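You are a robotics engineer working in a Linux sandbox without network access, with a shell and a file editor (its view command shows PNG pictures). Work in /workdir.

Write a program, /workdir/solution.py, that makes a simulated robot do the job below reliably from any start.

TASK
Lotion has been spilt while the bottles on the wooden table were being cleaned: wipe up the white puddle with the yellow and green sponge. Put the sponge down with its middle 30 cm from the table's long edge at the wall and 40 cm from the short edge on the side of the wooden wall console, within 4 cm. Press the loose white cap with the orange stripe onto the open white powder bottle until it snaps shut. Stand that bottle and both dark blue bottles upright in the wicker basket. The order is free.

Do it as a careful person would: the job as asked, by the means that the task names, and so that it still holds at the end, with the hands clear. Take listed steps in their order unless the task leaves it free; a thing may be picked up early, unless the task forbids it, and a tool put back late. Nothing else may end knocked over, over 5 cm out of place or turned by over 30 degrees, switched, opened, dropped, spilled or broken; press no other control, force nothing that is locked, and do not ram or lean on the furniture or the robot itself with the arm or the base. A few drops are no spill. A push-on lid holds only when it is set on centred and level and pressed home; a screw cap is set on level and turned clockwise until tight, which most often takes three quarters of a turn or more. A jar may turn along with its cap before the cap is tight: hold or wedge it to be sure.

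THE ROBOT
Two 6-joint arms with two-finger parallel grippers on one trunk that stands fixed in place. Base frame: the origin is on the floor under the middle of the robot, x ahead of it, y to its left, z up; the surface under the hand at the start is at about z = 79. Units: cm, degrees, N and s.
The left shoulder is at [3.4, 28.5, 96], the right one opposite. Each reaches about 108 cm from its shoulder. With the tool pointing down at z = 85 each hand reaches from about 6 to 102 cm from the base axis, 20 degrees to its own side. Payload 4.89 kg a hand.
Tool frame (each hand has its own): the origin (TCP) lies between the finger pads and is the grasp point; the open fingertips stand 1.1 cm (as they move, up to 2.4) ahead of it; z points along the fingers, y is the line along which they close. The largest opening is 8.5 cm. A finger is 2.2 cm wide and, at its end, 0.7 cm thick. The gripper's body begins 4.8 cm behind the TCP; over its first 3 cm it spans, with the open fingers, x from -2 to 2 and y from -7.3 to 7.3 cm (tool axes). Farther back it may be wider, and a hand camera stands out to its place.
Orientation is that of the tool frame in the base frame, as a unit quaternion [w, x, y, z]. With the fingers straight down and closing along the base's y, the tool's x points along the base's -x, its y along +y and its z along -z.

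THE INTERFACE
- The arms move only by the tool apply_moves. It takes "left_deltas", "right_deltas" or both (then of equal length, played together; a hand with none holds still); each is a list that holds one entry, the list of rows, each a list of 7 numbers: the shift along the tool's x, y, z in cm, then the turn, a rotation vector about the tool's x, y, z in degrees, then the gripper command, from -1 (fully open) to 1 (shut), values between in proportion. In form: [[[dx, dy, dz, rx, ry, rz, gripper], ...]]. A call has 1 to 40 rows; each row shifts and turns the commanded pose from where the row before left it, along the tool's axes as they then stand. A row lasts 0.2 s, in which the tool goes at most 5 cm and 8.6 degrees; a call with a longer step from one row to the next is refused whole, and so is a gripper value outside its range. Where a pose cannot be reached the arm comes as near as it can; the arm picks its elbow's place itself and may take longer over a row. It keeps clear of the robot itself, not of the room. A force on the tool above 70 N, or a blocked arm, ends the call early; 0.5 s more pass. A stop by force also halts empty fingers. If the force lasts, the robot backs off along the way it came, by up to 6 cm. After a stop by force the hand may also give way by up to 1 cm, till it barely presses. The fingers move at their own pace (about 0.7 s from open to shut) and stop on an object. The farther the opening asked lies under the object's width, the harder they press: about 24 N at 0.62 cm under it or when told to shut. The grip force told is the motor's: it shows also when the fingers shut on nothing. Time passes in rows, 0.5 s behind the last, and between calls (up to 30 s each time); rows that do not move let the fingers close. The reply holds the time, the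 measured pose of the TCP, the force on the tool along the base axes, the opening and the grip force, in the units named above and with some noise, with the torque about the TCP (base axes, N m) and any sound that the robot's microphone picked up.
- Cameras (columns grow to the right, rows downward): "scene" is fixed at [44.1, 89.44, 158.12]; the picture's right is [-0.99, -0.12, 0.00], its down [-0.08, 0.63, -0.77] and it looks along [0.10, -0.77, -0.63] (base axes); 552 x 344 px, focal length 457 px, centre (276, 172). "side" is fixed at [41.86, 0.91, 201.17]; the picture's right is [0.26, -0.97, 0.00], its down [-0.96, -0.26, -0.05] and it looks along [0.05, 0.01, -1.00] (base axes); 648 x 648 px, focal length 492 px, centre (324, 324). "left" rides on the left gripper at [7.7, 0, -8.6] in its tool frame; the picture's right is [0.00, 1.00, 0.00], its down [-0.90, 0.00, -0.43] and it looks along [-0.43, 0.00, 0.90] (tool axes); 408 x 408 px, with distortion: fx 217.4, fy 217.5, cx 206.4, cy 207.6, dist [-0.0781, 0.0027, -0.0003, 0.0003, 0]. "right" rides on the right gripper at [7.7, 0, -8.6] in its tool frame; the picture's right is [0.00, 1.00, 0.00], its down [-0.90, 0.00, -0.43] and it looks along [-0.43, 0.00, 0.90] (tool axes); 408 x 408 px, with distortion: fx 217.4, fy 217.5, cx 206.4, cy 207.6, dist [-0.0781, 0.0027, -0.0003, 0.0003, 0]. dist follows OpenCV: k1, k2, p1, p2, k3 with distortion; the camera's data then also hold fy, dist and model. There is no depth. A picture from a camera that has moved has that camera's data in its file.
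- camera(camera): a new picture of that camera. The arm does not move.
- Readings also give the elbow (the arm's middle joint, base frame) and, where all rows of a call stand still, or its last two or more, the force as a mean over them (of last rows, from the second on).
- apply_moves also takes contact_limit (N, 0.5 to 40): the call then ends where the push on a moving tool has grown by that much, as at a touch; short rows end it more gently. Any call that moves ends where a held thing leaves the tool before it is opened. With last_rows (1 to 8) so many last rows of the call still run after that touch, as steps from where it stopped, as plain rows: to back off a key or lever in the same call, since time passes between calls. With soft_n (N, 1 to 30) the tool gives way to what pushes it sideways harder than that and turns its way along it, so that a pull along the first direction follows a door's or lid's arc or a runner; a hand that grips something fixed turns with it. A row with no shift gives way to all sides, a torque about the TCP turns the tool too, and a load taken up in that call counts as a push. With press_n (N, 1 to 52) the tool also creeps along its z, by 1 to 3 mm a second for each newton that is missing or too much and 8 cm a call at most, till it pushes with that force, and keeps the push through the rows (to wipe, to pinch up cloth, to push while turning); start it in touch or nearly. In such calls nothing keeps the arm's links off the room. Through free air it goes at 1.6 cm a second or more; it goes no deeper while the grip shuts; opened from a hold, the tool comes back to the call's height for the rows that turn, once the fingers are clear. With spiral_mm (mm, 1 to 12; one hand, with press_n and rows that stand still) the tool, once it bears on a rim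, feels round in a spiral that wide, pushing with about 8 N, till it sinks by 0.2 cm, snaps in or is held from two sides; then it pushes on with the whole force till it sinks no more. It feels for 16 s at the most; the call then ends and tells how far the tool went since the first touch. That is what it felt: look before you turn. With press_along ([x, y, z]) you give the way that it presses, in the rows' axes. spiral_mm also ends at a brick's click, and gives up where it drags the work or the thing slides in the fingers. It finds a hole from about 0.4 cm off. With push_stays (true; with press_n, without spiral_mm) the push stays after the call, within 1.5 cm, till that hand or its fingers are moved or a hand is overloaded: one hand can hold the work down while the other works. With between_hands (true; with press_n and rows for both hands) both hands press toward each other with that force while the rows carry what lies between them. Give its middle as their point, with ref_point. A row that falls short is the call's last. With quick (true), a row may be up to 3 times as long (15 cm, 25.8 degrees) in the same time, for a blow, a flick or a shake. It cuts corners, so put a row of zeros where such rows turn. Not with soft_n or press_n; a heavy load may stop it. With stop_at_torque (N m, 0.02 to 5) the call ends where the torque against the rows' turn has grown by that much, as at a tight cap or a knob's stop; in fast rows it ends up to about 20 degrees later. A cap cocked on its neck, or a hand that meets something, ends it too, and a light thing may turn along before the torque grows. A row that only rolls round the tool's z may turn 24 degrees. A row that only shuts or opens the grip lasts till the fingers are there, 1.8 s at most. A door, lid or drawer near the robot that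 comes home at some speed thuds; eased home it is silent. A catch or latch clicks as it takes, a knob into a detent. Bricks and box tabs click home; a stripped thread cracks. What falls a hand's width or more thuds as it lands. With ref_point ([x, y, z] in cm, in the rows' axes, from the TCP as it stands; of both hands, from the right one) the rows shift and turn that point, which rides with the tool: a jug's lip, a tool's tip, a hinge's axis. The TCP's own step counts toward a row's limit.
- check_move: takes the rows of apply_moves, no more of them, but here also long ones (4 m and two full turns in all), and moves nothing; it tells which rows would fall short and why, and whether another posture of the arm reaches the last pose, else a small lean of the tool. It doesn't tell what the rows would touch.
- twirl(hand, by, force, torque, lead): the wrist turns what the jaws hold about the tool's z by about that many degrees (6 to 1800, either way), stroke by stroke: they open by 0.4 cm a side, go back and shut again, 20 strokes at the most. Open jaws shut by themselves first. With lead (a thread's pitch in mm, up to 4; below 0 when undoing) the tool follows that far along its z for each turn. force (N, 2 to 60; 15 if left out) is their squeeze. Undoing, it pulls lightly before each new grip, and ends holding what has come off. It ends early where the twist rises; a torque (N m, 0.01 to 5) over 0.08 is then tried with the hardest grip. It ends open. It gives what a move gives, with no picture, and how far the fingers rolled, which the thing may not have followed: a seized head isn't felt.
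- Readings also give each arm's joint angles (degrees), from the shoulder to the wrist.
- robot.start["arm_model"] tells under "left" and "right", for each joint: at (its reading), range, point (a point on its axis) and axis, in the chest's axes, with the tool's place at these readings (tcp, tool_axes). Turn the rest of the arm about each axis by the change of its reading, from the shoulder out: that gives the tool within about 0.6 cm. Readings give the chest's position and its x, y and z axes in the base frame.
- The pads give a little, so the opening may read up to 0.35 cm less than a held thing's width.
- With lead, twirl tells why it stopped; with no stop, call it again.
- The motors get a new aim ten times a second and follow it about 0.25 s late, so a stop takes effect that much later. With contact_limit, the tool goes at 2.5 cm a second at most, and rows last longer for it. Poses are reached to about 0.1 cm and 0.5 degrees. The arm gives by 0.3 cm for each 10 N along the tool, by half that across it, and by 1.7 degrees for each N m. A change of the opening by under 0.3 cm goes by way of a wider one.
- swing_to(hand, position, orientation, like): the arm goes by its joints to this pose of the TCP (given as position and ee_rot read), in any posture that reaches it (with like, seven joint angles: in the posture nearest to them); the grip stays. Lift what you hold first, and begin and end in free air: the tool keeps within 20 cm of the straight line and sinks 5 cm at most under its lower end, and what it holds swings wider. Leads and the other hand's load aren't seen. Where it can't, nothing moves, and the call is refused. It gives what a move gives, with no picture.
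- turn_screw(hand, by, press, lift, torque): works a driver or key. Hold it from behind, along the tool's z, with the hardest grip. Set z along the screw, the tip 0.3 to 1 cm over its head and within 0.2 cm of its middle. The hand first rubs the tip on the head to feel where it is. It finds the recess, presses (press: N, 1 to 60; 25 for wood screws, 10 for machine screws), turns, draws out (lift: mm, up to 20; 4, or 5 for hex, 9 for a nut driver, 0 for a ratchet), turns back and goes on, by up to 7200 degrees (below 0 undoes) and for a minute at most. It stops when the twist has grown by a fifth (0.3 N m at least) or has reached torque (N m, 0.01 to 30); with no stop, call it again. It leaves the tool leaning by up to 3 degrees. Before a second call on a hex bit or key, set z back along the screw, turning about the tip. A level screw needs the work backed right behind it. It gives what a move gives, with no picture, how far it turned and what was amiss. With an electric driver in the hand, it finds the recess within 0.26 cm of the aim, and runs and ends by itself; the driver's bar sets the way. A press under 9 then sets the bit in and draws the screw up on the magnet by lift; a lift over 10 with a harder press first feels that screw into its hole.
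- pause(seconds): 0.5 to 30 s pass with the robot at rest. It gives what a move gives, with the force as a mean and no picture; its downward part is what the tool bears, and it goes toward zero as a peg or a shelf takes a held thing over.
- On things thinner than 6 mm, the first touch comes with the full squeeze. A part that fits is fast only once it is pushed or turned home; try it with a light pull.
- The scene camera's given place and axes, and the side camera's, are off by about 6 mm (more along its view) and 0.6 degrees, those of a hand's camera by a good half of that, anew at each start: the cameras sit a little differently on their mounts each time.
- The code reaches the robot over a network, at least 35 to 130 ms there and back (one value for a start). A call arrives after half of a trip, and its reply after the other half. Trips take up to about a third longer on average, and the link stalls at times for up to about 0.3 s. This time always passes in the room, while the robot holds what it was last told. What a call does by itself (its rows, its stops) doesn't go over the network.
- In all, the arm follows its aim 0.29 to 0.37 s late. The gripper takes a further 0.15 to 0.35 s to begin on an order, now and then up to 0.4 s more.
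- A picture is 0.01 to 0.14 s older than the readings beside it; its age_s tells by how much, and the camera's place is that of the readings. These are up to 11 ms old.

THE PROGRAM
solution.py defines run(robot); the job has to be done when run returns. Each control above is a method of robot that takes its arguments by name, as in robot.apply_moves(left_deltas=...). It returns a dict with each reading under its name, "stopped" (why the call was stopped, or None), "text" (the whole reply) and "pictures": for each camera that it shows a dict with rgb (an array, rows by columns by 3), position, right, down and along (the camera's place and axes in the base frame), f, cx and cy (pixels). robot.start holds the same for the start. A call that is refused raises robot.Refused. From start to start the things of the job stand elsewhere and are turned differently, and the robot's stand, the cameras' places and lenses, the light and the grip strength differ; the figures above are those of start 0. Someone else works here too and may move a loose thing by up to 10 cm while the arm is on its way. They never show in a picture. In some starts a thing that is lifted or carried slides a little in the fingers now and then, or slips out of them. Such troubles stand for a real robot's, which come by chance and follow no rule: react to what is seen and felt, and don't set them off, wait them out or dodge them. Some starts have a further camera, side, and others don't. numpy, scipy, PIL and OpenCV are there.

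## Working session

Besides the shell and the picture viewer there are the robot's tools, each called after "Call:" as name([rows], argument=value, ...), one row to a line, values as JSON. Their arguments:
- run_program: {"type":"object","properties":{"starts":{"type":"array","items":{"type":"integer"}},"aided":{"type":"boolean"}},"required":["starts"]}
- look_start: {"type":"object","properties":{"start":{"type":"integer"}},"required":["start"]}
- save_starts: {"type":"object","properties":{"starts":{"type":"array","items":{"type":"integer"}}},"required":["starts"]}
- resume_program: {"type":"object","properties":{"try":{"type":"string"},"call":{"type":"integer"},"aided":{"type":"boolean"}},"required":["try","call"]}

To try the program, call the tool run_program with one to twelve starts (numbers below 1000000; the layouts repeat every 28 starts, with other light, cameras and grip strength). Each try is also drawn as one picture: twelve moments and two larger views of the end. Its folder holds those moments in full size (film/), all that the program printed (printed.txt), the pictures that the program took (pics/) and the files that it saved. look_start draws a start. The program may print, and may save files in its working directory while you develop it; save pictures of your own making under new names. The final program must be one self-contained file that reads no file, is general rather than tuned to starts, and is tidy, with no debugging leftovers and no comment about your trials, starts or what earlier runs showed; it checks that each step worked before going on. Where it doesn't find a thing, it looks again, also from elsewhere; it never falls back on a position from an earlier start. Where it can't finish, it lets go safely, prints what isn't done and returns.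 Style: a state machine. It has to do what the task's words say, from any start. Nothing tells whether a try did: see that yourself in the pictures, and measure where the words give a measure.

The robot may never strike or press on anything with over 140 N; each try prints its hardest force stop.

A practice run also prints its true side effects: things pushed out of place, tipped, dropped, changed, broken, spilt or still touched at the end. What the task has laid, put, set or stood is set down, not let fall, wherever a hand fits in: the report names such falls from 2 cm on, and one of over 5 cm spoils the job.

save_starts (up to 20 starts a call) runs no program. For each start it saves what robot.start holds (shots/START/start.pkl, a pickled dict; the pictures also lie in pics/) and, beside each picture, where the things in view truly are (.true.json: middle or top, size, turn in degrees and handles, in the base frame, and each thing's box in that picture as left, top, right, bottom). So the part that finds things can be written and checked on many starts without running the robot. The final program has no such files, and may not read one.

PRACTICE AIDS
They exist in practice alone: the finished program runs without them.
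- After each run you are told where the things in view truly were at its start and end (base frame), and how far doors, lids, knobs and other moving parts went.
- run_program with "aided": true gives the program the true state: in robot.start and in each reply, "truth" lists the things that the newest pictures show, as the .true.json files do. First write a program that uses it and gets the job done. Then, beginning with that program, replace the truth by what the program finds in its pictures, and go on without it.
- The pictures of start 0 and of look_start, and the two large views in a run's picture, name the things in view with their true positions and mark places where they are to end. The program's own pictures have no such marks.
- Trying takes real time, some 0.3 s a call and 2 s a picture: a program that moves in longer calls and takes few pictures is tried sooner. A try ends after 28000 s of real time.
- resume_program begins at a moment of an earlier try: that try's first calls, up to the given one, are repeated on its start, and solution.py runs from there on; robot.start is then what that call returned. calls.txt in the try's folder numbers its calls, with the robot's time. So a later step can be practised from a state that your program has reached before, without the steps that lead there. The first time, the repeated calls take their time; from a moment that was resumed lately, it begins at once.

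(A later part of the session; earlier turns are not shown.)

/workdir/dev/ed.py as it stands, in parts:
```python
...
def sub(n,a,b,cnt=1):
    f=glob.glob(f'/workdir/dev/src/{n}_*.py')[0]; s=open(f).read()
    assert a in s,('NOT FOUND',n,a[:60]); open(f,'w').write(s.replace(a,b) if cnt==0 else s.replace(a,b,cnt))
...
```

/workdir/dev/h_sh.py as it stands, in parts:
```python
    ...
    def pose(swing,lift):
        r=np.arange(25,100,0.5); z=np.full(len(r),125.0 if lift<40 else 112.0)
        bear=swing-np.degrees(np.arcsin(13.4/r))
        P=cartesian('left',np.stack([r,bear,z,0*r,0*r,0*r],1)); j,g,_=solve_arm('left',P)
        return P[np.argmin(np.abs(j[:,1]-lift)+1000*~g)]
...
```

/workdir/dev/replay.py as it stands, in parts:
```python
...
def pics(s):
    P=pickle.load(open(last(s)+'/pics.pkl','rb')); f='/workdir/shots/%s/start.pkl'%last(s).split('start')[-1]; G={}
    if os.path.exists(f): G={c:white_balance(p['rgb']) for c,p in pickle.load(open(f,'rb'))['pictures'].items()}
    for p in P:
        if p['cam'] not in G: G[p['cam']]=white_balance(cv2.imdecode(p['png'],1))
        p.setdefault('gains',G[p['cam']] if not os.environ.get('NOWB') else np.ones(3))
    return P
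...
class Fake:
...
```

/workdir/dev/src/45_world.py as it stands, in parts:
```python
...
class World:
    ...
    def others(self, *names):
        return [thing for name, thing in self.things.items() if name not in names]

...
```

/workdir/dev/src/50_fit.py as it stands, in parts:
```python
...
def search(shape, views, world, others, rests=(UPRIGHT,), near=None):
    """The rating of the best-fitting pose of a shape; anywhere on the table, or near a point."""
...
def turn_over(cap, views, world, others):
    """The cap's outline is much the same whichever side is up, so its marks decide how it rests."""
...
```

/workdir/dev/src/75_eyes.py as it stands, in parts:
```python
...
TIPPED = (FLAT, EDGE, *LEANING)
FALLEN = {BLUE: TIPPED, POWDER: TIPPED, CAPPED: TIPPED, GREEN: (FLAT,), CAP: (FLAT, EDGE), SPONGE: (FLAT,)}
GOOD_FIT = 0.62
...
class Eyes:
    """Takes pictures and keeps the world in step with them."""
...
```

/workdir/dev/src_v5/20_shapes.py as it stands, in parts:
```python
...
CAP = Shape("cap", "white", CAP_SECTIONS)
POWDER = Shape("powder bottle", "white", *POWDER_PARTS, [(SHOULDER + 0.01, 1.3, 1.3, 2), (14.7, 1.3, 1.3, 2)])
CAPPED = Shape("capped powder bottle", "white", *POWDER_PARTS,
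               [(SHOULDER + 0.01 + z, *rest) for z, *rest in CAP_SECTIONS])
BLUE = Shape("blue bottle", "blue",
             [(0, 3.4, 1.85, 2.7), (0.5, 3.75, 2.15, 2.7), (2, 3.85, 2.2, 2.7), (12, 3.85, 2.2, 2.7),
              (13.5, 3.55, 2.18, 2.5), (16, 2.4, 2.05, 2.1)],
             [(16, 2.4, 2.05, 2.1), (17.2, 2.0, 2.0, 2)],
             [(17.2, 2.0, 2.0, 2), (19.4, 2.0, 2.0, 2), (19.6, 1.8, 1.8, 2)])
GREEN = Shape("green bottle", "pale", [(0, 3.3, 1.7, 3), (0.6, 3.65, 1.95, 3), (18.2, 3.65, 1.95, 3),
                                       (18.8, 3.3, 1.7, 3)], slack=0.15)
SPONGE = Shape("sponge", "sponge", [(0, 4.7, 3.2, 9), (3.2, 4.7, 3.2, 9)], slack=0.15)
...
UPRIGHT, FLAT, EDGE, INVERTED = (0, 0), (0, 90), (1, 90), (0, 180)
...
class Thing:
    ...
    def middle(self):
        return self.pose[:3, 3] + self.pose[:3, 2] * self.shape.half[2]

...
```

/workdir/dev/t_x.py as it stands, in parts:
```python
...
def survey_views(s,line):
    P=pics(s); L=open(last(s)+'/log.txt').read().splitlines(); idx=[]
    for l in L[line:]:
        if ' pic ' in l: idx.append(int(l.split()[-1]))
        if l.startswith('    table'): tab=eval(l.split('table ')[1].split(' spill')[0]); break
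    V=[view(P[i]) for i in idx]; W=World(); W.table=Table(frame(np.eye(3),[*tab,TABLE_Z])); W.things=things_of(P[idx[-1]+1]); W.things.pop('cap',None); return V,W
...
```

```bash
cd /workdir/dev; cat src/50_fit.py
```

```text
# ------------------------------------------------------------------ finding things in pictures

Edges = namedtuple("Edges", "points normals offsets found sigma")
Rating = namedtuple("Rating", "thing share count")
NOT_FOUND = Rating(None, 0.0, 0)
BLUR, FEW_POINTS = 1.5, 5
FIT_ROUNDS = ((2.2, 4), (1.8, 3), (1.2, 2), (0.8, 1.5), (0.6, 1), (0.6, 1))
ON_GROUND = np.array([3.0, 3.0, 0, 0, 0, 25.0])
PROPPED = np.array([3.0, 3.0, 2.0, 15.0, 15.0, 25.0])
IN_HAND = np.array([1.0, 0.2, 1.0, 1.0, 7.0, 8.0])
HAND_MOUNT_ERROR = np.array([0.33, 0.33, 0.45, 0.35, 0.35, 0.35])
FIXED_MOUNT_ERROR = np.array([0.6, 0.6, 1.2, 0.6, 0.6, 0.6])


def outline(view, thing):
    """Points on the thing's outline in this view: their places, pixels and outward normals."""
    parts, samples = thing.parts(), []
    for part in parts:
        pixels, depth = view.project(part)
        if depth.min() < 2:
            continue
        hull = cv2.convexHull(pixels.astype(np.float32), returnPoints=False)[:, 0]
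        hull = np.append(hull, hull[0])
        sides = np.diff(pixels[hull], axis=0)
        lengths = np.linalg.norm(sides, axis=1) + 1e-9
        ends = np.cumsum(lengths)
        along = np.arange(1.0, ends[-1], np.clip(ends[-1] / 70, 3.0, 10.0))
        side = np.searchsorted(ends, along)
        share = (1 - (ends[side] - along) / lengths[side])[:, None]
        near, far = (1 - share) / depth[hull[side], None], share / depth[hull[side + 1], None]
        samples.append(np.hstack([(near * part[hull[side]] + far * part[hull[side + 1]]) / (near + far),
                                  pixels[hull[side]] + share * sides[side],
                                  sides[side, ::-1] * [1, -1] / lengths[side, None]]))
    samples = np.vstack(samples + [np.zeros((0, 7))])
    keep = view.at(view.colours, samples[:, 3:5]) != UNSEEN
    if len(parts) > 1 and keep.any():
        keep &= ~view.at(view.silhouette(parts), samples[:, 3:5] + 2.0 * samples[:, 5:])
    return samples[keep, :3], samples[keep, 3:5], samples[keep, 5:]


def hidden(view, points, others, colour=None):
    """Which points lie behind one of these things, or in front of one that has this colour too."""
    rays = view.pose[:3, 3] - points
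    rays /= np.linalg.norm(rays, axis=1, keepdims=True)
    out = np.zeros(len(points), bool)
    for thing in others:
        first = -36 if colour and COLOURS[colour][0] in COLOURS[thing.shape.colour] else 1.5
        to_middle = thing.middle - points
        ahead = np.maximum((to_middle * rays).sum(1), first)
        close = np.linalg.norm(to_middle - ahead[:, None] * rays, axis=1) < np.linalg.norm(thing.shape.half) + 1
        if close.any():
            steps = points[close, None] + rays[close, None] * np.arange(first, 36, 1.2)[:, None]
            out[close] |= thing.distance(steps).min(1) < 0.6
    return out


def edges(view, thing, world, others, reach, held=False):
    """How far out (in pixels) the edge of the thing's colour lies from each point of its outline."""
    points, pixels, normals = outline(view, thing)
    match = view.match(thing.shape.colour, world.table, held)
    keep = (view.at(match, pixels + 2.5 * normals) != 0) & (view.at(match, pixels - 2.5 * normals) != 0)
    keep[keep] = ~hidden(view, points[keep], others, thing.shape.colour)
    if not keep.any():
        return None
    points, pixels, normals = points[keep], pixels[keep], normals[keep]
    scale = view.focal / view.project(points)[1]
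    span = int(np.clip(reach * np.median(scale), 3, 26))
    t = np.arange(-span - 2.5, span + 3)
    profile = view.at(match, pixels[:, None] + normals[:, None] * t[:, None])
    window = np.lib.stride_tricks.sliding_window_view(profile, 6, axis=1)
    step = window @ np.array([1, 1, 1, -1, -1, -1]) * (window != 0).all(2)
    best = np.argmax(step - np.abs(np.arange(-span, span + 1)) * (1.5 / span), 1)
    found, offsets = step[np.arange(len(best)), best] >= 4, (best - span).astype(float)

    t = np.arange(-3, 3.1, 0.5)
    across = (pixels[:, None] + normals[:, None] * (offsets[:, None] + t)[..., None]).astype(np.float32)
    slope = np.linalg.norm(np.diff(cv2.remap(view.rgb, across, None, cv2.INTER_LINEAR).astype(float), axis=1), axis=2)
    weight = np.maximum(slope - 0.4 * slope.max(1, keepdims=True), 1e-6)
    offsets += weight @ (t[1:] - 0.25) / weight.sum(1)
    return Edges(points, normals, offsets, found, np.hypot(0.6, thing.shape.slack * scale))


def slopes(view, thing, seen):
    """How the outline moves with a twist of the thing about its middle and with one of the camera."""
    rotation = view.pose[:3, :3]
    local = (seen.points - view.pose[:3, 3]) @ rotation
    push = np.append(seen.normals, -(seen.normals * local[:, :2]).sum(1, keepdims=True) / local[:, 2:], 1)
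    push *= view.focal / local[:, 2:]
    turned = push @ rotation.T
    return (np.hstack([turned, np.radians(np.cross(seen.points - thing.middle, turned))]),
            -np.hstack([push, np.radians(np.cross(local, push))]))


def weights(seen, looseness):
    """Robust weights; neighbours on an outline err alike, so a view counts as a few points only."""
    sigma = seen.sigma * looseness
    return seen.found / (sigma ** 2 * (1 + (seen.offsets / (2 * sigma)) ** 2) ** 2) * min(1.0, 20 / len(sigma))


def twisted(thing, twist):
    rotation = rotation_of(twist[3:])
    middle = thing.middle
    return Thing(thing.shape, frame(rotation, middle + twist[:3] - rotation @ middle) @ thing.pose)


def fit(thing, views, world, others, spread=ON_GROUND, axes=np.eye(3), held=False):
    """Move the thing, within the spread given along and about the axes, till it fits the pictures.

    Each picture may also show the thing a little fatter or thinner, as blur does.
    """
    basis = np.kron(np.eye(2), axes) * spread
    total = np.zeros(6)
    for reach, looseness in FIT_ROUNDS:
        matrix, vector, useful = np.eye(6 + len(views)), np.append(-total, np.zeros(len(views))), []
        for k, view in enumerate(views):
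            seen = edges(view, thing, world, others, reach, held)
            if seen is not None:
                rows = np.zeros((len(seen.found), len(vector)))
                rows[:, :6], rows[:, 6 + k] = slopes(view, thing, seen)[0] @ basis, BLUR
                weighted = rows.T * weights(seen, looseness * (1 if view.by_hand else 1.5))
                matrix, vector = matrix + weighted @ rows, vector + weighted @ seen.offsets
                useful.append(view)
        step = np.linalg.solve(matrix, vector)[:6]
        thing, total, views = twisted(thing, basis @ step), total + step, useful
    return thing


def rate(thing, views, world, others, held=False):
    """The thing with the share of its visible outline that the pictures bear out, and how much is visible."""
    good = count = 0
    for view in views:
        seen = edges(view, thing, world, others, 0.8, held)
        if seen is not None:
            offsets = seen.offsets - np.clip(np.median(seen.offsets * seen.found), -BLUR / 2, BLUR / 2)
            good += (seen.found & (np.abs(offsets) < seen.sigma * (2.5 if view.by_hand else 3.5))).sum()
            count += len(seen.found)
    return Rating(thing, good / (count + FEW_POINTS), count)


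def marked(cap, views, others):
    """How clearly the stripe or the socket shows on top, where this pose has them; an upright cap has neither."""
    marks = CAP_MARKS[CAP_MARKS[:, 3] @ cap.pose[2, :3] > 0.3]
    if not len(marks):
        return 0.0
    points, contrasts = apply(cap.pose, marks[:, :3]), []
    for view in views:
        pixels = view.project(points)[0].astype(np.float32)
        shown = (view.lookup(view.colours, points) != UNSEEN).all(1) & ~hidden(view, points[:, 0], others)
        if angle_between(UP, (view.pose[:3, 3] - cap.middle) / np.linalg.norm(view.pose[:3, 3] - cap.middle)) < 45:
            blue = cv2.remap(view.rgb, pixels, None, cv2.INTER_LINEAR)[shown, :, 2] + 4.0
            contrasts += np.clip(np.log(blue[:, 1:].mean(1) / blue[:, 0]) - 0.06, -0.2, 0.2).tolist()
    return sum(contrasts) / (len(contrasts) + 5)


def missing(thing, views, world, others, held=False):
    """Whether the pictures show mostly other colours where the thing should be."""
    core = thing.middle + 0.6 * (apply(thing.pose, thing.shape.skin[::3]) - thing.middle)
    votes = np.concatenate([view.lookup(view.match(thing.shape.colour, world.table, held), core)
                            * ~hidden(view, core, others) for view in views])
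    return (votes < 0).sum() > (votes > 0).sum() + 0.15 * len(core)


def calibrate(sightings, mounts, world):
    """Fit the cameras' mounts and the things together; sightings are (name, views) of things at rest."""
    cameras = list(mounts)
    size = 6 * len(cameras) + 4 * len(sightings)
    for reach, looseness in FIT_ROUNDS:
        matrix, vector = np.eye(size) * 1e-2, np.zeros(size)
        for k, camera in enumerate(cameras):
            block, error = slice(6 * k, 6 * k + 6), HAND_MOUNT_ERROR if camera in HANDS else FIXED_MOUNT_ERROR
            matrix[block, block], vector[block] = np.diag(error ** -2), -mounts[camera] / error ** 2
        for k, (name, views) in enumerate(sightings):
            thing, first = world.things[name], 6 * len(cameras) + 4 * k
            for view in views:
                seen = edges(view, thing, world, world.others(name), reach * (1 if view.by_hand else 1.8))
                if seen is not None:
                    by_thing, by_camera = slopes(view, thing, seen)
                    rows = np.zeros((len(by_thing), size))
                    rows[:, 6 * cameras.index(view.name) + np.arange(6)] = by_camera
                    rows[:, first:first + 3], rows[:, first + 3] = by_thing[:, [0, 1, 5]], 1
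                    weighted = rows.T * weights(seen, looseness)
                    matrix, vector = matrix + weighted @ rows, vector + weighted @ seen.offsets
        step = np.linalg.solve(matrix, vector)
        for k, camera in enumerate(cameras):
            mounts[camera] += step[6 * k:6 * k + 6]
        for (name, views), (x, y, yaw, _) in zip(sightings, step[6 * len(cameras):].reshape(-1, 4)):
            world.things[name] = twisted(world.things[name], np.array([x, y, 0, 0, 0, yaw]))
            for view in views:
                view.remount()


def likely_places(shape, views, world, others, rests, near):
    """Guesses (place, yaw, rest) at which the shape's colour fills its room, the most likely first."""
    corners = world.table.outline()
    low, high = corners.min(0) - 3, corners.max(0) + 3
    if near is not None:
        low, high = np.maximum(low, near - 16), np.minimum(high, near + 16)
    top = max(apply(resting(shape, 0, 0, 0, rest), shape.corners)[:, 2].max() for rest in rests)
    grid = level_grid(low, high, 1.0, np.arange(TABLE_Z + 1, top + 2.5, 2.0))
    votes, voters = np.zeros(grid.shape[:3], np.float32), np.ones(grid.shape[:3], np.float32)
    for view in views:
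        match = view.match(shape.colour, world.table)
        taken = view.silhouette([part for thing in others if thing.shape is not BASKET for part in thing.parts()], 2)
        vote = np.select([view.colours == WOOD, taken, match > 0, view.colours == WICKER], [-1, 0, 1, 0], 0.4 * match)
        vote = view.lookup(vote, grid)
        votes += vote
        voters += vote != 0
    evidence, guesses = votes / voters, []
    size = int(np.linalg.norm(shape.half)) + 3
    kernel_grid = level_grid((-size, -size), (size + 1, size + 1), 1.0, grid[:, 0, 0, 2])
    for rest in rests:
        for yaw in range(0, 360 if rest[1] % 180 else 180, 15):
            distance = shape.distance(Thing(shape, resting(shape, 0, 0, yaw, rest)).local(kernel_grid))
            inside, shell = distance < 0, (distance > 1) & (distance < 2.6)
            score = sum(cv2.filter2D(layer, -1, (core / inside.sum()).astype(np.float32))
                        - cv2.filter2D(np.maximum(layer, 0), -1, (rim / shell.sum()).astype(np.float32))
                        for layer, core, rim in zip(evidence, inside, shell) if rim.any())
            for i, j in np.argwhere((score == ndimage.maximum_filter(score, 7)) & (score > 0.08)):
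                guesses.append((score[i, j], grid[0, i, j], yaw, rest))
    return [guess[1:] for guess in sorted(guesses, key=lambda guess: -guess[0])]


def search(shape, views, world, others, rests=(UPRIGHT,), near=None):
    """The rating of the best-fitting pose of a shape; anywhere on the table, or near a point."""
    best, tried = NOT_FOUND, []
    for point, yaw, rest in likely_places(shape, views, world, others, rests, near):
        if len(tried) >= 4 + 3 * len(rests) or best.share > 0.88:
            break
        period = 360 if rest[1] % 180 else 180
        if any(rest == r and np.linalg.norm(point - p) < 4 and abs(wrap(yaw - y, period)) < 50 for p, y, r in tried):
            continue
        tried.append((point, yaw, rest))
        pose = resting(shape, *point[:2], yaw, rest, TABLE_Z if shape is BASKET else world.ground(point))
        thing = fit(Thing(shape, pose), views, world, others, PROPPED if rest in LEANING else ON_GROUND)
        apart = all(BASKET in (shape, other.shape) or other.distance(thing.middle[None])[0] > 0.5 for other in others)
        if apart and (rest not in LEANING or thing.lean > TIPPING):
            best = max(best, rate(thing, views, world, others), key=lambda rating: rating.share)
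    return best


def turn_over(cap, views, world, others):
    """The cap's outline is much the same whichever side is up, so its marks decide how it rests."""
    ways, ground = [], world.ground(cap.middle)
    for rest, change in ((UPRIGHT, 0), (INVERTED, 0), (FLAT, 0), (FLAT, 180)):
        way = fit(Thing(CAP, resting(CAP, *cap.middle[:2], cap.yaw + change, rest, ground)), views, world, others)
        ways.append(rate(way, views, world, others))
    best = max(ways, key=lambda way: way.share + 3 * marked(way.thing, views, others) + 0.1 * way.thing.upright)
    return best._replace(share=max(way.share for way in ways))


def find_traces(view, world, middle, radius):
    """On a grid round the middle: where the wood is paler than nearby, what is in view, and the grid itself."""
    grid = level_grid(middle - radius - 6, middle + radius + 6, SPILL_STEP)[0]
    covered = view.carried | view.silhouette([part for thing in world.others() for part in thing.parts()], 5)
    clear = view.lookup(grown((view.colours != UNSEEN) & ~covered, -3), grid) & (world.table.inset(grid) > 1.5)
    for rise in np.linspace(0, 0.25, 8):
        clear &= world.clutter_distance(grid + rise * (view.pose[:3, 3] - grid) + 0.6 * UP) > 1
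    clear = grown(clear, -2)
    picture = cv2.remap(cv2.GaussianBlur(view.rgb, (0, 0), 0.7), view.project(grid)[0].astype(np.float32), None,
                        cv2.INTER_LINEAR)
    wood = clear & (view.lookup(view.colours, grid) == WOOD)
    usual = np.where(wood[..., None], picture, np.median(picture[wood], 0) if wood.any() else 0).astype(np.uint8)
    gain = np.log((picture + 4.0) / (cv2.medianBlur(usual, 61) + 4.0))
    clear &= (np.linalg.norm(grid - middle, axis=-1) < radius) & wood.any()
    pale = (gain[..., 2] > 0.3) & (gain[..., 2] - gain[..., 0] > 0.22) & (gain[..., 1] > -0.05) & clear
    return grown(grown(pale, -1), 1), clear, grid.astype(float)


def find_table(views):
    """The table, from the wood that the hand cameras see at its height; None if too little is seen."""
    step = 0.5
    grid = level_grid((0, -110), (140, 130), step)[0]
    labels = np.array([view.lookup(view.colours, grid) for view in views if view.by_hand])
    wood = (labels == WOOD).sum(0)
    regions, count = ndimage.label(grown(grown(2 * wood > np.maximum((labels != UNSEEN).sum(0), 1), -3), 3))
    if not count:
        return None
    top = grid[regions == 1 + np.argmax(np.bincount(regions.ravel())[1:])]
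    rotation = turn(2, wrap(cv2.minAreaRect(np.ascontiguousarray(top[:, :2]))[2], 90))
    local = top @ rotation
    far, right = np.percentile(local[:, 0], 99.8) + step / 2, np.percentile(local[:, 1], 0.2) - step / 2
    if abs(far - local[:, 0].min() - TABLE_SIZE[0]) > 4 or local[:, 1].max() - right < 0.75 * TABLE_SIZE[1]:
        return None
    return Table(frame(rotation, rotation @ [far - TABLE_SIZE[0] / 2, right + TABLE_SIZE[1] / 2, TABLE_Z]))


def map_clutter(views, world):
    """Note the room taken by things without a shape: where the cameras do not see through to the wood."""
    corners = world.table.outline()
    grid = level_grid(corners.min(0) - 6, corners.max(0) + 6, 1.0, TABLE_Z + np.arange(TALLEST + 6))
    through, seen = np.zeros((2,) + grid.shape[:3], np.uint8)
    known = [part for thing in world.others() for part in thing.parts()]
    for view in views:
        in_sight = (view.colours != UNSEEN) & ~view.silhouette(known, 2)
        seen += view.lookup(in_sight, grid)
        through[0] += view.lookup(in_sight & (view.colours == WOOD), grid[0])
        through[1:] += view.lookup(in_sight & grown(np.isin(view.colours, (WOOD, LEAF)), -1), grid[1:])
    blocked = (through == 0) | (grid[..., 2] < TABLE_Z + 5) & (2 * through < seen)
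    foot = blocked[0] & (seen[0] >= 2) & (world.table.inset(grid[0]) > 1.5)
    for thing in world.things.values():
        foot &= thing.shape.distance(thing.local(grid[0] * [1, 1, 0] + thing.middle * UP)) > 2.5
    for drop in world.spill[::4]:
        foot &= np.linalg.norm(grid[0] - drop, axis=-1) > 2
    solid = np.logical_and.accumulate(blocked) & grown(grown(foot, -1), 1)
    solid[TALLEST:] = False
    world.clutter = (ndimage.distance_transform_edt(~solid) - 0.7).transpose(1, 2, 0).astype(np.float32)
    world.clutter_origin = grid[0, 0, 0].astype(float)


def find_puddle(views, world):
    """Points of the largest patch that lies flat and white on the open wood."""
    corners = world.table.outline()
    grid = level_grid(corners.min(0), corners.max(0), 2 * SPILL_STEP)[0]
    labels = np.array([view.lookup(view.colours, grid) for view in views])
    white = (labels == WHITE).sum(0)
    covered = (white >= 2) & (3 * white > (labels != UNSEEN).sum(0)) & (3 * (labels == WOOD).sum(0) < white)
    covered &= world.table.inset(grid) > 2
    regions, count = ndimage.label(covered)
    bare = 2 * (labels == WOOD).sum(0) > (labels != UNSEEN).sum(0)
    best = np.zeros((0, 3))
    for region in (regions == k for k in range(1, count + 1)):
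        points = grid[region].astype(float)
        if len(points) <= len(best) or bare[grown(region, 6) & ~grown(region, 3)].mean() < 0.6:
            continue
        raised = np.concatenate([view.lookup(view.colours, points + 3.5 * UP) for view in views])
        apart = all(thing.distance(points + UP).min() > 0.5 for thing in world.things.values())
        if apart and (raised == WOOD).sum() > 0.15 * (raised != UNSEEN).sum():
            best = points
    return (best[:, None] + SPILL_STEP * np.array([[-1, -1, 0], [-1, 1, 0], [1, -1, 0], [1, 1, 0]]) / 2).reshape(-1, 3)
```

```bash
cd /workdir/dev; cat src/80_job.py
```

```text
# ------------------------------------------------------------------ the job

Task = namedtuple("Task", "name state spots delay")
BOTTLES = ("powder bottle", "blue bottle", "other blue bottle")
MOVABLE = (*BOTTLES, "cap", "sponge")
TRIES, RELAYS, STEPS = 6, 3, 250
FEW_DROPS = 0.8


def patches(points):
    """The points in groups that one rub can cover, the largest first; a puddle stays in one piece."""
    groups = fcluster(linkage(points, "single"), 1.0, "distance") if len(points) > 1 else np.ones(len(points), int)
    pieces = sorted((points[groups == k] for k in np.unique(groups)), key=len, reverse=True)
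    merged = []
    for piece in pieces:
        near = [k for k, other in enumerate(merged) if np.linalg.norm(other.mean(0) - piece.mean(0)) < 2.5]
        if near:
            merged[near[0]] = np.vstack([merged[near[0]], piece])
        else:
            merged.append(piece)
    return merged


class Job:
    """The state machine: each state does one step, checks it and returns the next state."""

    def __init__(self, robot):
        self.world = World()
        self.body = Body(robot, self.world)
        self.eyes = Eyes(robot, self.world, self.body)
        self.planner = self.body.planner
        self.task, self.grasp, self.spot = None, None, None
        self.tries = Counter()
        self.surveys, self.surveys_in_vain = 0, 0
        self.wiped, self.puddle = False, None
        # A refused call, or a fit or plan that breaks down on odd pictures, is met like any other trouble.
        self.troubles = (Trouble, robot.Refused, LookupError, ValueError, cv2.error)

    def run(self):
        state = self.survey
        for _ in range(STEPS):
            try:
                state = state()
            except self.troubles as trouble:
                print("Trouble:", trouble)
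                if isinstance(trouble, Dropped):
                    self.world.fallen.add(trouble.name)
                elif self.grasp:
                    self.planner.failures.append(self.grasp)
                self.grasp = None
                state = self.recover
            if state is None:
                break
        self.finish()

    # ---- what is left to do

    @property
    def capped(self):
        return self.eyes.shapes["powder bottle"] is CAPPED

    def stowed(self, name):
        world = self.world
        return name in world.things and world.in_basket(world.things[name]) and not world.astray(name)

    def sponge_laid(self):
        world = self.world
        return ("sponge" in world.things and not world.astray("sponge")
                and np.linalg.norm((world.things["sponge"].middle - world.table.sponge_goal)[:2]) < 2.6)

    def undone(self):
        """What the task still asks for, in words."""
        if self.world.table is None:
            return ["everything, since the table was not found"]
        checks = [(self.stowed(name), "standing the %s in the basket" % name) for name in BOTTLES]
        checks += [(self.capped, "capping the powder bottle"), (self.wiped, "wiping up the puddle"),
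                   (self.sponge_laid(), "putting the sponge in its place")]
        return [words for done, words in checks if not done]

    def stuck(self):
        """The fallen things that no grasp reaches."""
        return [name for name in MOVABLE
                if name in self.world.things and self.world.astray(name) and not self.planner.grasps(name)]

    def crowded(self, name):
        """Whether a stuck thing lies in the basket, and could be gripped or dragged if no bottles stood there."""
        world, planner = self.world, self.planner
        with world.supposing(dict.fromkeys(filter(self.stowed, BOTTLES))):
            return world.in_basket(world.things[name]) and bool(
                planner.grasps(name) or self.tries[name, self.nudge] < TRIES and planner.drag(name).grasp)

    def tasks(self):
        """The steps that can be taken now; one with a delay comes first only if it is much easier.

        A thing that has fallen is stood up first; if it is stuck, the bottles round it are taken out of the basket
        again, or it is dragged free. A thing that no grasp gets to its goal is set down halfway.
        """
        world, things, stuck = self.world, self.world.things, self.stuck()
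        bottle, crowded = things.get("powder bottle"), any(map(self.crowded, stuck))
        tasks = [Task(name, self.nudge, None, 200 if crowded else -200) for name in stuck]
        for name in (name for name in MOVABLE if name in things):
            thing = things[name]
            if not thing.upright:
                spots = functools.partial(self.planner.table_spots, name, thing.middle, anyhow=True)
                tasks.append(Task(name, self.put, spots, -300))
                continue
            if name in BOTTLES and "basket" in things and not (self.stowed(name) or crowded):
                distance = min(np.linalg.norm((thing.middle - arm_base(hand))[:2]) for hand in HANDS)
                tasks += [Task(name, self.put, functools.partial(basket_spots, world, name, slot),
                               0 if thing is bottle else 20 - distance / 12) for slot in free_slots(world, name)]
            elif name == "cap" and bottle and bottle.upright:
                tasks.append(Task(name, self.cap, lambda: seats(things["powder bottle"]),
                                  -15 if self.stowed("powder bottle") or world.astray(name) else 5))
            elif name == "sponge" and len(world.spill):
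                tasks.append(Task(name, self.wipe, lambda: sponge_spots(world.spill.mean(0)), 40))
            elif name == "sponge" and not self.sponge_laid():
                tasks.append(Task(name, self.put, lambda: sponge_spots(world.table.sponge_goal, 2.0), 40))
            elif not (crowded and self.stowed(name) or thing is bottle and self.cap_in_reach()):
                continue
            tasks.append(Task(name, self.relay, functools.partial(self.planner.table_spots, name, HALFWAY),
                              100 + 10 * self.tries[name, self.relay]))
        return [task for task in tasks if self.tries[task.name, task.state]
                < (RELAYS if task.state == self.relay else TRIES + 2 * self.tries[task.name, self.relay])]

    def cap_in_reach(self):
        things = self.world.things
        return "cap" in things and things["cap"].upright and bool(self.planner.grasps("cap"))

    def sequel(self, name, spot):
        """What leaving a bottle at this spot adds to the steps after it: its cap, and the other bottles."""
        things, cost = self.world.things, 0.0
        with self.world.supposing({name: spot}):
            if name == "powder bottle" and "cap" in things and things["cap"].upright:
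                cost += min(self.planner.transfer("cap", seats(things[name])).cost, 200)
            if cost < 200 and self.world.in_basket(things[name]):
                waiting = [other for other in BOTTLES if other != name and other in things and not self.stowed(other)]
                cost += min(self.planner.packing([other for other in waiting if things[other].upright]), 50)
        return cost

    # ---- the states

    def survey(self):
        """Look over the table; again from other places, if something is not found."""
        self.surveys += 1
        self.surveys_in_vain += 1
        if self.surveys_in_vain > 4:
            return None
        self.eyes.survey(self.surveys - 1)
        lacking = set(self.eyes.shapes) - set(self.world.things) - {"green bottle"}
        if self.surveys_in_vain < 3 and (lacking or not (self.wiped or len(self.world.spill))):
            return self.survey
        return self.choose

    def choose(self):
        """Pick the next step; with none left, the job ends once a survey has borne that out."""
        planner, best = self.planner, (np.inf, None, NO_PLAN)
        for task in sorted(self.tasks(), key=lambda task: task.delay):
            if task.delay < best[0]:
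                plan = planner.transfer(task.name, task.spots()) if task.spots else planner.drag(task.name)
                cost = plan.cost + task.delay
                if task.name in BOTTLES and task.spots and task.delay >= 0 and cost < best[0]:
                    cost += self.sequel(task.name, plan.spot)
                best = min(best, (cost, task, plan), key=lambda choice: choice[0])
        _, self.task, (_, self.grasp, self.spot) = best
        if self.task is None:
            return None if self.surveys_in_vain and not self.undone() else self.survey
        self.tries[self.task.name, self.task.state] += 1
        self.surveys_in_vain = 0
        return self.take if self.task.spots else self.nudge

    def nudge(self):
        """Drag a thing that cannot be gripped a little way, and look how it lies then."""
        body, hand, start = self.body, self.grasp.hand, self.grasp.pose
        body.hand = hand
        body.park(other_hand(hand))
        body.set_gap(hand, 0.0)
        body.travel(hand, raised(start, APPROACH))
        body.line(hand, raised(start, 2))
        if body.line(hand, raised(start, -1.5), 0.4, contact_limit=4):
            body.line(hand, shifted(body.aims[hand], self.spot[:3, 3] - start[:3, 3]), 0.4,
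                      press_n=8, press_along=(-body.tools[hand][2, :3]).tolist())
        body.line(hand, raised(body.aims[hand], APPROACH))
        body.park(hand)
        return self.survey

    def take(self):
        """Go to the thing, look at it from close by, and grip it."""
        body, eyes, things = self.body, self.eyes, self.world.things
        _, name, hand, planned, width, gap = self.grasp
        hold = inverse(planned) @ things[name].pose
        body.park(other_hand(hand))
        body.set_gap(hand, gap)
        body.travel(hand, backed(planned, APPROACH))
        if eyes.sharpen(name, eyes.look(hand)).share < 0.35:
            raise Trouble("the %s does not look as it should from close by" % name)
        thing, pose = things[name], things[name].pose @ inverse(hold)
        way_in = np.array([backed(pose, share * APPROACH) for share in (0, 0.4, 0.8)])
        room = self.planner.slack(hand, way_in, gap, target=name).min()
        if max(gulf(planned, pose) / [1.5, 12]) > 1 or room < -0.4:
            return self.choose
        body.line(hand, way_in[2])
        if body.line(hand, pose, 0.5, still=1, contact_limit=6):
            body.line(hand, way_in[2])
            raise Trouble("the fingers met something on their way to the %s" % name)
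        body.settle(hand, pose, 0.15)
        if missing(thing, eyes.snap(hand), self.world, self.world.others(name)):
            body.line(hand, way_in[2])
            raise Trouble("the %s is not between the fingers" % name)
        body.set_gap(hand, shut_gap(thing.shape, width))
        hold = inverse(body.tools[hand]) @ thing.pose
        hold[1, 3] -= apply(hold, thing.local(pose[None, :3, 3]) * UP)[0, 1]
        body.hold(hand, Load(name, thing.shape, hold, not thing.upright))
        if not body.gripping() or (thing.shape is not SPONGE and not -0.7 < body.gaps[hand] - width < 1.6):
            body.let_go()
            raise Trouble("the %s was not gripped" % name)
        return self.task.state

    def lift(self, height=LIFT):
        body = self.body
        body.line(body.hand, raised(body.aims[body.hand], height), 0.75)

    def put(self):
        """Carry the load to one of the task's spots and set it down there.

        One that slides in the fingers as it is lifted is set back and gripped anew.
        """
        body, things, name = self.body, self.world.things, self.task.name
        standing, gripped = things[name], inverse(body.load.hold)
        self.lift()
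        self.eyes.check_load(self.eyes.look(body.hand))
        slid = gulf(gripped, inverse(body.load.hold))[0] > 1.2
        if slid and standing.upright and self.tries[name, self.task.state] < TRIES / 2:
            body.lower()
            things[name] = standing
        else:
            self.set_down(self.task.spots)
        return self.choose

    def relay(self):
        """Set the load down in the middle of the table, where both hands reach it."""
        return self.put()

    def set_down(self, spots):
        body, eyes, world = self.body, self.eyes, self.world
        hand, name, shape = body.hand, body.load.name, body.load.shape
        for _ in range(4):
            pose = self.planner.placing(hand, body.load, body.gaps[hand], spots())[1]
            if pose is None:
                raise Trouble("there is no place for the %s" % name)
            spot = pose @ body.load.hold
            hover = self.planner.hover(shape, spot)
            body.travel(hand, raised(pose, hover))
            before = [thing.middle for thing in world.others(name)]
            eyes.check_load(eyes.look(hand))
            pose = spot @ inverse(body.load.hold)
            way_down = np.array([raised(pose, share * hover) for share in (0, 0.3, 0.65, 1)])
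            if (np.abs(np.subtract(before, [thing.middle for thing in world.others(name)])).max(initial=0) < 1
                    and self.planner.slack(hand, way_down, body.gaps[hand], body.load).min() > -0.3):
                break
        else:
            raise Trouble("the place for the %s does not hold still" % name)
        body.line(hand, way_down[-1])
        touched = body.line(hand, raised(pose, -2.0), 0.5, contact_limit=3.5)
        if not touched or body.tools[hand][2, 3] - pose[2, 3] > 3.0:
            body.line(hand, way_down[-1])
            raise Trouble("the %s did not come to rest where it should" % name)
        body.let_go()
        self.world.fallen.discard(name)
        world.things[name] = Thing(shape, spot)
        eyes.sharpen(name, eyes.look(hand))

    def cap(self):
        """Put the cap on and press it home. It is on when it has snapped, or when a light pull lifts the bottle."""
        body, eyes, world = self.body, self.eyes, self.world
        hand, name = body.hand, "powder bottle"
        for attempt in range(4):
            self.lift(LIFT / 2)
            if body.laden(hand):
                body.line(hand, raised(body.aims[hand], -LIFT), 0.3, contact_limit=3.5)
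                break
            if attempt == 3:
                raise Trouble("the cap does not snap on")
            self.lift(LIFT / 2)
            body.sounds.clear()
            self.seat_cap()
            body.play(hand, [], still=12, press_n=18 + 6 * attempt, press_along=(-body.tools[hand][2, :3]).tolist())
            if body.sounds[-1:] == ["snap"]:
                break
        body.let_go()
        del world.things["cap"], eyes.shapes["cap"]
        eyes.shapes[name] = CAPPED
        world.things[name] = Thing(CAPPED, world.things[name].pose)
        return self.choose

    def seat_cap(self):
        """Line the cap up with the bottle's neck and feel it on."""
        body, eyes, world = self.body, self.eyes, self.world
        hand, name = body.hand, "powder bottle"
        for _ in range(3):
            pose = self.planner.placing(hand, body.load, body.gaps[hand], self.task.spots())[1]
            if pose is None:
                raise Trouble("the cap cannot be brought onto the bottle")
            body.travel(hand, self.planner.lookout(hand, body.load, body.gaps[hand], pose))
            before = world.things[name]
            views = eyes.look(hand)
            eyes.check_load(views)
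            eyes.sharpen(name, views)
            if max(gulf(before.pose, world.things[name].pose) / [1.0, 12]) < 1:
                break
        seat = min(self.task.spots()[0], key=lambda spot: gulf(spot, world.things["cap"].pose)[1])
        body.travel(hand, raised(seat @ inverse(body.load.hold), 3.0))
        for offset in [np.zeros(3)] + [0.3 * flat(angle) for angle in range(0, 360, 60)]:
            pose = shifted(seat @ inverse(body.load.hold), offset)
            body.line(hand, raised(pose, 2.4))
            body.settle(hand, raised(pose, 2.4), 0.08)
            if not body.line(hand, raised(body.aims[hand], -4.0), 0.25, contact_limit=5):
                body.line(hand, raised(pose, 3.0))
                raise Trouble("the cap did not meet the bottle")
            if body.tools[hand][2, 3] - pose[2, 3] < 1.1 or "snap" in body.sounds:
                return
        body.line(hand, raised(pose, 3.0))
        raise Trouble("the cap does not go over the neck")

    def wipe(self):
        """Wipe over the spill, look, go over what is left, and put the sponge in its place."""
        world = self.world
        self.lift()
        for round_number in range(6):
            if not len(world.spill):
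                break
            self.puddle = world.spill.mean(0) if self.puddle is None else self.puddle
            for patch in patches(world.spill)[:5]:
                self.rub(patch)
            traces = self.inspect()
            self.wiped = len(traces) * SPILL_STEP ** 2 < FEW_DROPS
            world.spill = traces[:0] if self.wiped and round_number >= 2 else traces
        self.set_down(lambda: sponge_spots(world.table.sponge_goal, 2.0))
        return self.choose

    def rub(self, patch):
        body, hand = self.body, self.body.hand
        corners = self.planner.stroke(hand, body.load, body.gaps[hand], patch)
        if corners is None:
            raise Trouble("the sponge cannot be brought over the spill")
        body.travel(hand, raised(corners[0], 3))
        if not body.line(hand, raised(corners[0], -1.5), 0.4, contact_limit=3):
            raise Trouble("the sponge did not reach the table")
        depth = body.tools[hand][2, 3] - corners[0][2, 3] - 0.5
        if body.lines(hand, raised(corners, depth), 0.7):
            raise Trouble("the wipe was stopped")
        self.lift()

    def inspect(self):
        """What is left round the place of the puddle, looking past the sponge from several places."""
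        body, hand, radius = self.body, self.body.hand, 15
        azimuth = tool_angles(body.tools[hand])[0]
        traces = seen = False
        for change in (0, 45, -45, 90, -90, 135, -135, 180):
            poses = np.array([tool_pose(self.puddle + 29 * UP + ahead * flat(azimuth + change), azimuth + change)
                              for ahead in (-1, 9, 19)])
            for pose in poses[self.planner.slack(hand, poses, body.gaps[hand], body.load) > 1]:
                body.travel(hand, pose)
                pale, clear, grid = find_traces(self.eyes.snap(hand)[0], self.world, self.puddle, radius)
                traces, seen = traces | pale, seen | clear
            if np.any(seen) and seen[np.linalg.norm(grid - self.puddle, axis=-1) < radius - 3].mean() > 0.85:
                return grid[traces]
        raise Trouble("the wiped place could not be seen")

    def recover(self):
        """Set the load down, if there is one, get the hands clear and look at everything again."""
        body = self.body
        if body.load:
            name = body.load.name
            self.tries[name] += 1
            if self.tries[name] > 2 * TRIES:
                return None
            if self.tries[name] % 3:
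                self.set_down(functools.partial(self.planner.table_spots, name, self.world.things[name].middle, True))
            else:
                body.lower()
        elif body.hand:
            body.back_off(body.hand)
        return self.survey

    def finish(self):
        """Let go of anything still held, get the hands clear and say how the job stands."""
        steps = [self.body.lower] * bool(self.body.load) + [functools.partial(self.body.park, hand) for hand in HANDS]
        for step in steps:
            try:
                step()
            except self.troubles as trouble:
                print("Trouble:", trouble)
        undone = self.undone()
        print("Not done: %s." % "; ".join(undone) if undone else "The job is done.")


def run(robot):
    Job(robot).run()
```

```bash
cd /workdir/dev; cat t_x.py; echo ------; cat t_y.py; echo -----; cat t_z.py; echo ----; cat replay.py; echo ----; cat ed.py; ls ../
```

```text
from replay import *
def survey_views(s,line):
    P=pics(s); L=open(last(s)+'/log.txt').read().splitlines(); idx=[]
    for l in L[line:]:
        if ' pic ' in l: idx.append(int(l.split()[-1]))
        if l.startswith('    table'): tab=eval(l.split('table ')[1].split(' spill')[0]); break
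    V=[view(P[i]) for i in idx]; W=World(); W.table=Table(frame(np.eye(3),[*tab,TABLE_Z])); W.things=things_of(P[idx[-1]+1]); W.things.pop('cap',None); return V,W
if __name__=='__main__':
  for s,line in ((603,487),(603,525),(603,722),(601,99),(606,100)):
    V,W=survey_views(s,line); O=W.others('cap')
    G=likely_places(CAP,V,W,O,(UPRIGHT,),None); print(s,line,[(g[0][:2].round(0).tolist(),g[1]) for g in G[:5]],len(G))
    r=search(CAP,V,W,O); print('   up',r.thing and r.thing.middle.round(1),round(r.share,2),r.count)
    c={603:[51.1,27.3,30],601:[59.4,40.7,65],606:[64.1,20.6,121]}[s]
    for rest in (UPRIGHT,INVERTED,FLAT):
        t=fit(Thing(CAP,resting(CAP,*c,rest,W.ground(np.array([*c[:2],80])))),V,W,O); r=rate(t,V,W,O); print('   ',rest,t.middle.round(1),round(r.share,2),r.count,'marked',round(marked(t,V,O),3))
------
from t_x import *
for s,line in ((603,487),(603,525),(603,722),(603,164)):
    V,W=survey_views(s,line); O=W.others('cap')
    G=likely_places(CAP,V,W,O,(UPRIGHT,),None); pl=[]
    for g in G:
        if all(np.linalg.norm(g[0]-p)>4 for p in pl): pl.append(g[0])
    print(s,line,[p[:2].round(0).tolist() for p in pl])
-----
"every logged survey in which the cap's true tilt is known"
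from t_x import *
import re
for d in sorted(glob.glob('/workdir/runs/0[123]*')):
    run=d.split('/')[-1]
    if int(run[:3])<19 or not os.path.exists(d+'/log.txt') or 'cap left the f' not in open(d+'/printed.txt').read() and '512' not in run: continue
    L=open(d+'/log.txt').read().splitlines(); n=0
    for i,l in enumerate(L):
        if not l.startswith('== survey') or n>=3: continue
        rest=L[i:i+60]; m=[re.match(r'    cap \[(.*?)\] yaw (\S+) lean (\S+)',x) for x in rest]; m=[x for x in m if x]
        if not m or i<5 and '512' not in run: continue
        T=[re.search(r'    cap .*truetilt (\d+)',x) for x in L[i:]]; T=[x[1] for x in T if x]
        try: V,W=survey_views(run,i+1)
        except IndexError: continue
        O=W.others(); c=eval(m[0][1]); yaw=float(m[0][2]); out=''; n+=1
        for rest,dy in ((UPRIGHT,0),(INVERTED,0),(FLAT,0),(FLAT,180)):
            t=fit(Thing(CAP,resting(CAP,*c[:2],yaw+dy,rest,W.ground(np.array(c)))),V,W,O); out+=' | %.2f m %.2f'%(rate(t,V,W,O).share,marked(t,V,O))
        print(run,i,'seen',m[0][3],'true',T[:1],out,'->',round(turn_over(t,V,W,O).thing.lean),flush=True)
----
"rebuild the world of a run from its first survey"
from data import *
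import time
SRC=source(80).replace("        out[good] = np.min([room.min(1) for room in rooms], 0)\n","        out[good] = np.min([room.min(1) for room in rooms], 0); self.rooms=np.array([room.min(1) for room in rooms]).T\n")
exec(SRC)
SH={s.name:s for s in (CAP,POWDER,CAPPED,BLUE,GREEN,SPONGE,BASKET)}
def last(s): return sorted(glob.glob(f'/workdir/runs/*_start{s}'))[-1] if not isinstance(s,str) else '/workdir/runs/'+s
def pics(s):
    P=pickle.load(open(last(s)+'/pics.pkl','rb')); f='/workdir/shots/%s/start.pkl'%last(s).split('start')[-1]; G={}
    if os.path.exists(f): G={c:white_balance(p['rgb']) for c,p in pickle.load(open(f,'rb'))['pictures'].items()}
    for p in P:
        if p['cam'] not in G: G[p['cam']]=white_balance(cv2.imdecode(p['png'],1))
        p.setdefault('gains',G[p['cam']] if not os.environ.get('NOWB') else np.ones(3))
    return P
def things_of(p): return {n:Thing(SH[s],P) for n,(s,P) in p['things'].items()}
def view(p,mount=None):
    p=dict(p,rgb=cv2.imdecode(p['png'],1)); T=things_of(p)
    v=View(p['cam'],p,p['mount'] if mount is None else mount,p['gains'],*tools_of(p['read']),[T[p['load']]] if p['load'] else []); v.things=T; return v
def overlay(v,things=None,gamma=0.7):
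    im=(255*(v.rgb/255.)**gamma).astype(np.uint8)
    for t in (things if things is not None else v.things.values()):
        for q in outline(v,t)[1]: cv2.circle(im,(int(q[0]+.5),int(q[1]+.5)),1,(255,0,0),-1)
    return im
PAL=np.array([[0,0,0],[150,100,40],[255,255,255],[0,0,255],[0,160,0],[255,255,0],[170,255,170],[200,150,200],[90,90,90]],np.uint8)
def show(ims,names=None,n=4,size=448):
    ims=[cv2.resize(i,None,fx=size/max(i.shape),fy=size/max(i.shape),interpolation=cv2.INTER_AREA) for i in ims]
    montage(ims,min(n,len(ims)),'/workdir/dev/m1.png',names or list(range(len(ims))))
class Fake:
    def __init__(s,P): s.start={'pictures':{p['cam']:dict(p,rgb=cv2.imdecode(p['png'],1)) for p in P[:20][::-1]}}; s.start['pictures']={c:s.start['pictures'][c] for c in ('scene','side','left','right') if c in s.start['pictures']}
def rebuild(s):
    P=pics(s); W=World(); E=Eyes(Fake(P),W,None)
    n=next(i for i,p in enumerate(P) if p['cam']=='side')+1
    V=[view(p,E.mounts[p['cam']]) for p in P[:n]]
    E.sketch([v for v in V if v.by_hand][:8]); E.tune(V); E.interpret(V); return P,W,E,V
def cl(W):
    h=(W.clutter<0).sum(2); im=np.zeros(h.shape+(3,),np.uint8); im[...,0]=np.clip(h*9,0,255); im[...,1]=(h>0)*80
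    im=cv2.resize(im,None,fx=5,fy=5,interpolation=cv2.INTER_NEAREST)
    for t in W.things.values():
        q=(np.vstack(t.parts())-W.clutter_origin+.5)[:,1::-1]*5; cv2.polylines(im,[cv2.convexHull(q.astype(np.int32))],True,(255,255,255))
    for q in (W.spill-W.clutter_origin+.5)[:,1::-1]*5: im[int(q[1]),int(q[0])]=(0,255,255)
    return im[::-1,::-1].copy()
if __name__=='__main__':
    P=pics(int(sys.argv[1]) if sys.argv[1].isdigit() else sys.argv[1]); idx=list(map(int,sys.argv[2:])); show([overlay(view(P[i])) for i in idx],idx)
----
import glob
def sub(n,a,b,cnt=1):
    f=glob.glob(f'/workdir/dev/src/{n}_*.py')[0]; s=open(f).read()
    assert a in s,('NOT FOUND',n,a[:60]); open(f,'w').write(s.replace(a,b) if cnt==0 else s.replace(a,b,cnt))
def between(n,a,b,new):
    f=glob.glob(f'/workdir/dev/src/{n}_*.py')[0]; s=open(f).read()
    i=s.index(a); j=s.index(b,i+1) if b else len(s); open(f,'w').write(s[:i]+new+s[j:])
dev
pics
runs
shots
solution.py
start0
```

```bash
cd /workdir/dev; cp -r src src_v6; python - <<'E'
from ed import *
sub(50,"+ 0.1 * way.thing.upright)","+ 0.03 * way.thing.upright)")
sub(50,"""        if len(tried) >= 4 + 3 * len(rests) or best.share > 0.88:""","""        if len(tried) >= (12 if shape is CAP and near is None else 4) + 3 * len(rests) or best.share > 0.88:""")
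sub(75,"""FALLEN = {BLUE: TIPPED, POWDER: TIPPED, CAPPED: TIPPED, GREEN: (FLAT,), CAP: (FLAT, EDGE), SPONGE: (FLAT,)}""",
"""FALLEN = {BLUE: TIPPED, POWDER: TIPPED, CAPPED: TIPPED, GREEN: (FLAT,), CAP: (FLAT, EDGE, INVERTED), SPONGE: (FLAT,)}""")
E
cat > t_x2.py <<'E'
from t_x import *
for s,line in ((603,487),(603,525),(603,722),(601,99),(606,100)):
    V,W=survey_views(s,line); E=Eyes(Fake(pics(s)),W,None); E.shapes={'cap':CAP}; keep=dict(W.things)
    t=time.time(); O=W.others('cap')
    best=search(CAP,V,W,O); a=best
    if best.share<0.8:
        f=search(CAP,V,W,O,FALLEN[CAP]); best=f if f.share>best.share+0.05 else best
    b=best
    if best.thing and abs(best.thing.pose[2,0])<0.5: best=turn_over(best.thing,V,W,O)
    print(s,line,[(r.thing.middle.round(1).tolist(),round(r.thing.lean),round(r.share,2)) for r in (a,b,best)],'%.0fs'%(time.time()-t),flush=True)
E
(timeout 500 python t_x2.py > o1.txt 2>&1 &) ; timeout 500 python t_z.py; cat o1.txt
```

```text
029_start512 0 seen 90.0 true []  | 0.48 m 0.00 | 0.48 m -0.15 | 0.59 m -0.02 | 0.56 m -0.14 -> 0
029_start512 390 seen 90.0 true []  | 0.78 m 0.00 | 0.78 m -0.17 | 0.89 m 0.16 | 0.87 m -0.18 -> 90
029_start512 427 seen 90.0 true []  | 0.80 m 0.00 | 0.76 m -0.15 | 0.90 m 0.12 | 0.83 m -0.17 -> 90
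030_start512 0 seen 90.0 true ['88']  | 0.51 m 0.00 | 0.56 m -0.15 | 0.60 m -0.02 | 0.53 m -0.15 -> 0
031_start601 98 seen 180.0 true ['0']  | 0.77 m 0.00 | 0.86 m -0.08 | 0.76 m -0.14 | 0.79 m -0.12 -> 0
031_start601 190 seen 0.0 true ['0']  | 0.85 m 0.00 | 0.90 m -0.07 | 0.81 m -0.14 | 0.84 m -0.11 -> 0
031_start602 99 seen 90.0 true ['88']  | 0.70 m 0.00 | 0.82 m -0.01 | 0.90 m 0.05 | 0.88 m -0.17 -> 90
031_start602 199 seen 90.0 true ['105']  | 0.79 m 0.00 | 0.73 m -0.12 | 0.91 m 0.13 | 0.86 m -0.14 -> 90
031_start603 64 seen 0.0 true ['0']  | 0.92 m 0.00 | 0.92 m -0.08 | 0.80 m -0.15 | 0.81 m -0.11 -> 0
031_start603 163 seen 90.0 true ['180']  | 0.84 m 0.00 | 0.68 m -0.12 | 0.90 m 0.08 | 0.88 m -0.17 -> 90
031_start603 293 seen 90.0 true ['180']  | 0.67 m 0.00 | 0.59 m -0.13 | 0.73 m 0.16 | 0.62 m -0.16 -> 90
031_start605 97 seen 90.0 true ['105']  | 0.65 m 0.00 | 0.69 m -0.11 | 0.87 m 0.19 | 0.82 m -0.16 -> 90
031_start606 99 seen 180.0 true ['0']  | 0.76 m 0.00 | 0.86 m -0.04 | 0.77 m -0.12 | 0.82 m -0.11 -> 0
031_start606 192 seen 0.0 true ['0']  | 0.90 m 0.00 | 0.91 m -0.07 | 0.83 m -0.14 | 0.84 m -0.11 -> 0
031_start607 99 seen 90.0 true ['105']  | 0.71 m 0.00 | 0.69 m -0.10 | 0.83 m 0.18 | 0.84 m -0.15 -> 90
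603 487 [([95.8, 45.0, 81.0], 0, np.float64(0.47)), ([51.0, 27.3, 81.8], 180, np.float64(0.75)), ([51.0, 27.3, 81.8], 180, np.float64(0.76))] 2s
603 525 [([95.3, 72.9, 81.0], 0, np.float64(0.48)), ([95.7, 44.8, 82.5], 90, np.float64(0.6)), ([95.7, 44.8, 82.5], 90, np.float64(0.6))] 2s
603 722 [([50.7, 27.1, 81.8], 0, np.float64(0.67)), ([50.7, 27.1, 81.8], 0, np.float64(0.67)), ([51.0, 27.3, 81.8], 180, np.float64(0.77))] 2s
601 99 [([59.5, 40.8, 81.0], 0, np.float64(0.79)), ([59.5, 40.8, 81.0], 180, np.float64(0.87)), ([59.5, 40.8, 81.0], 0, np.float64(0.86))] 2s
```

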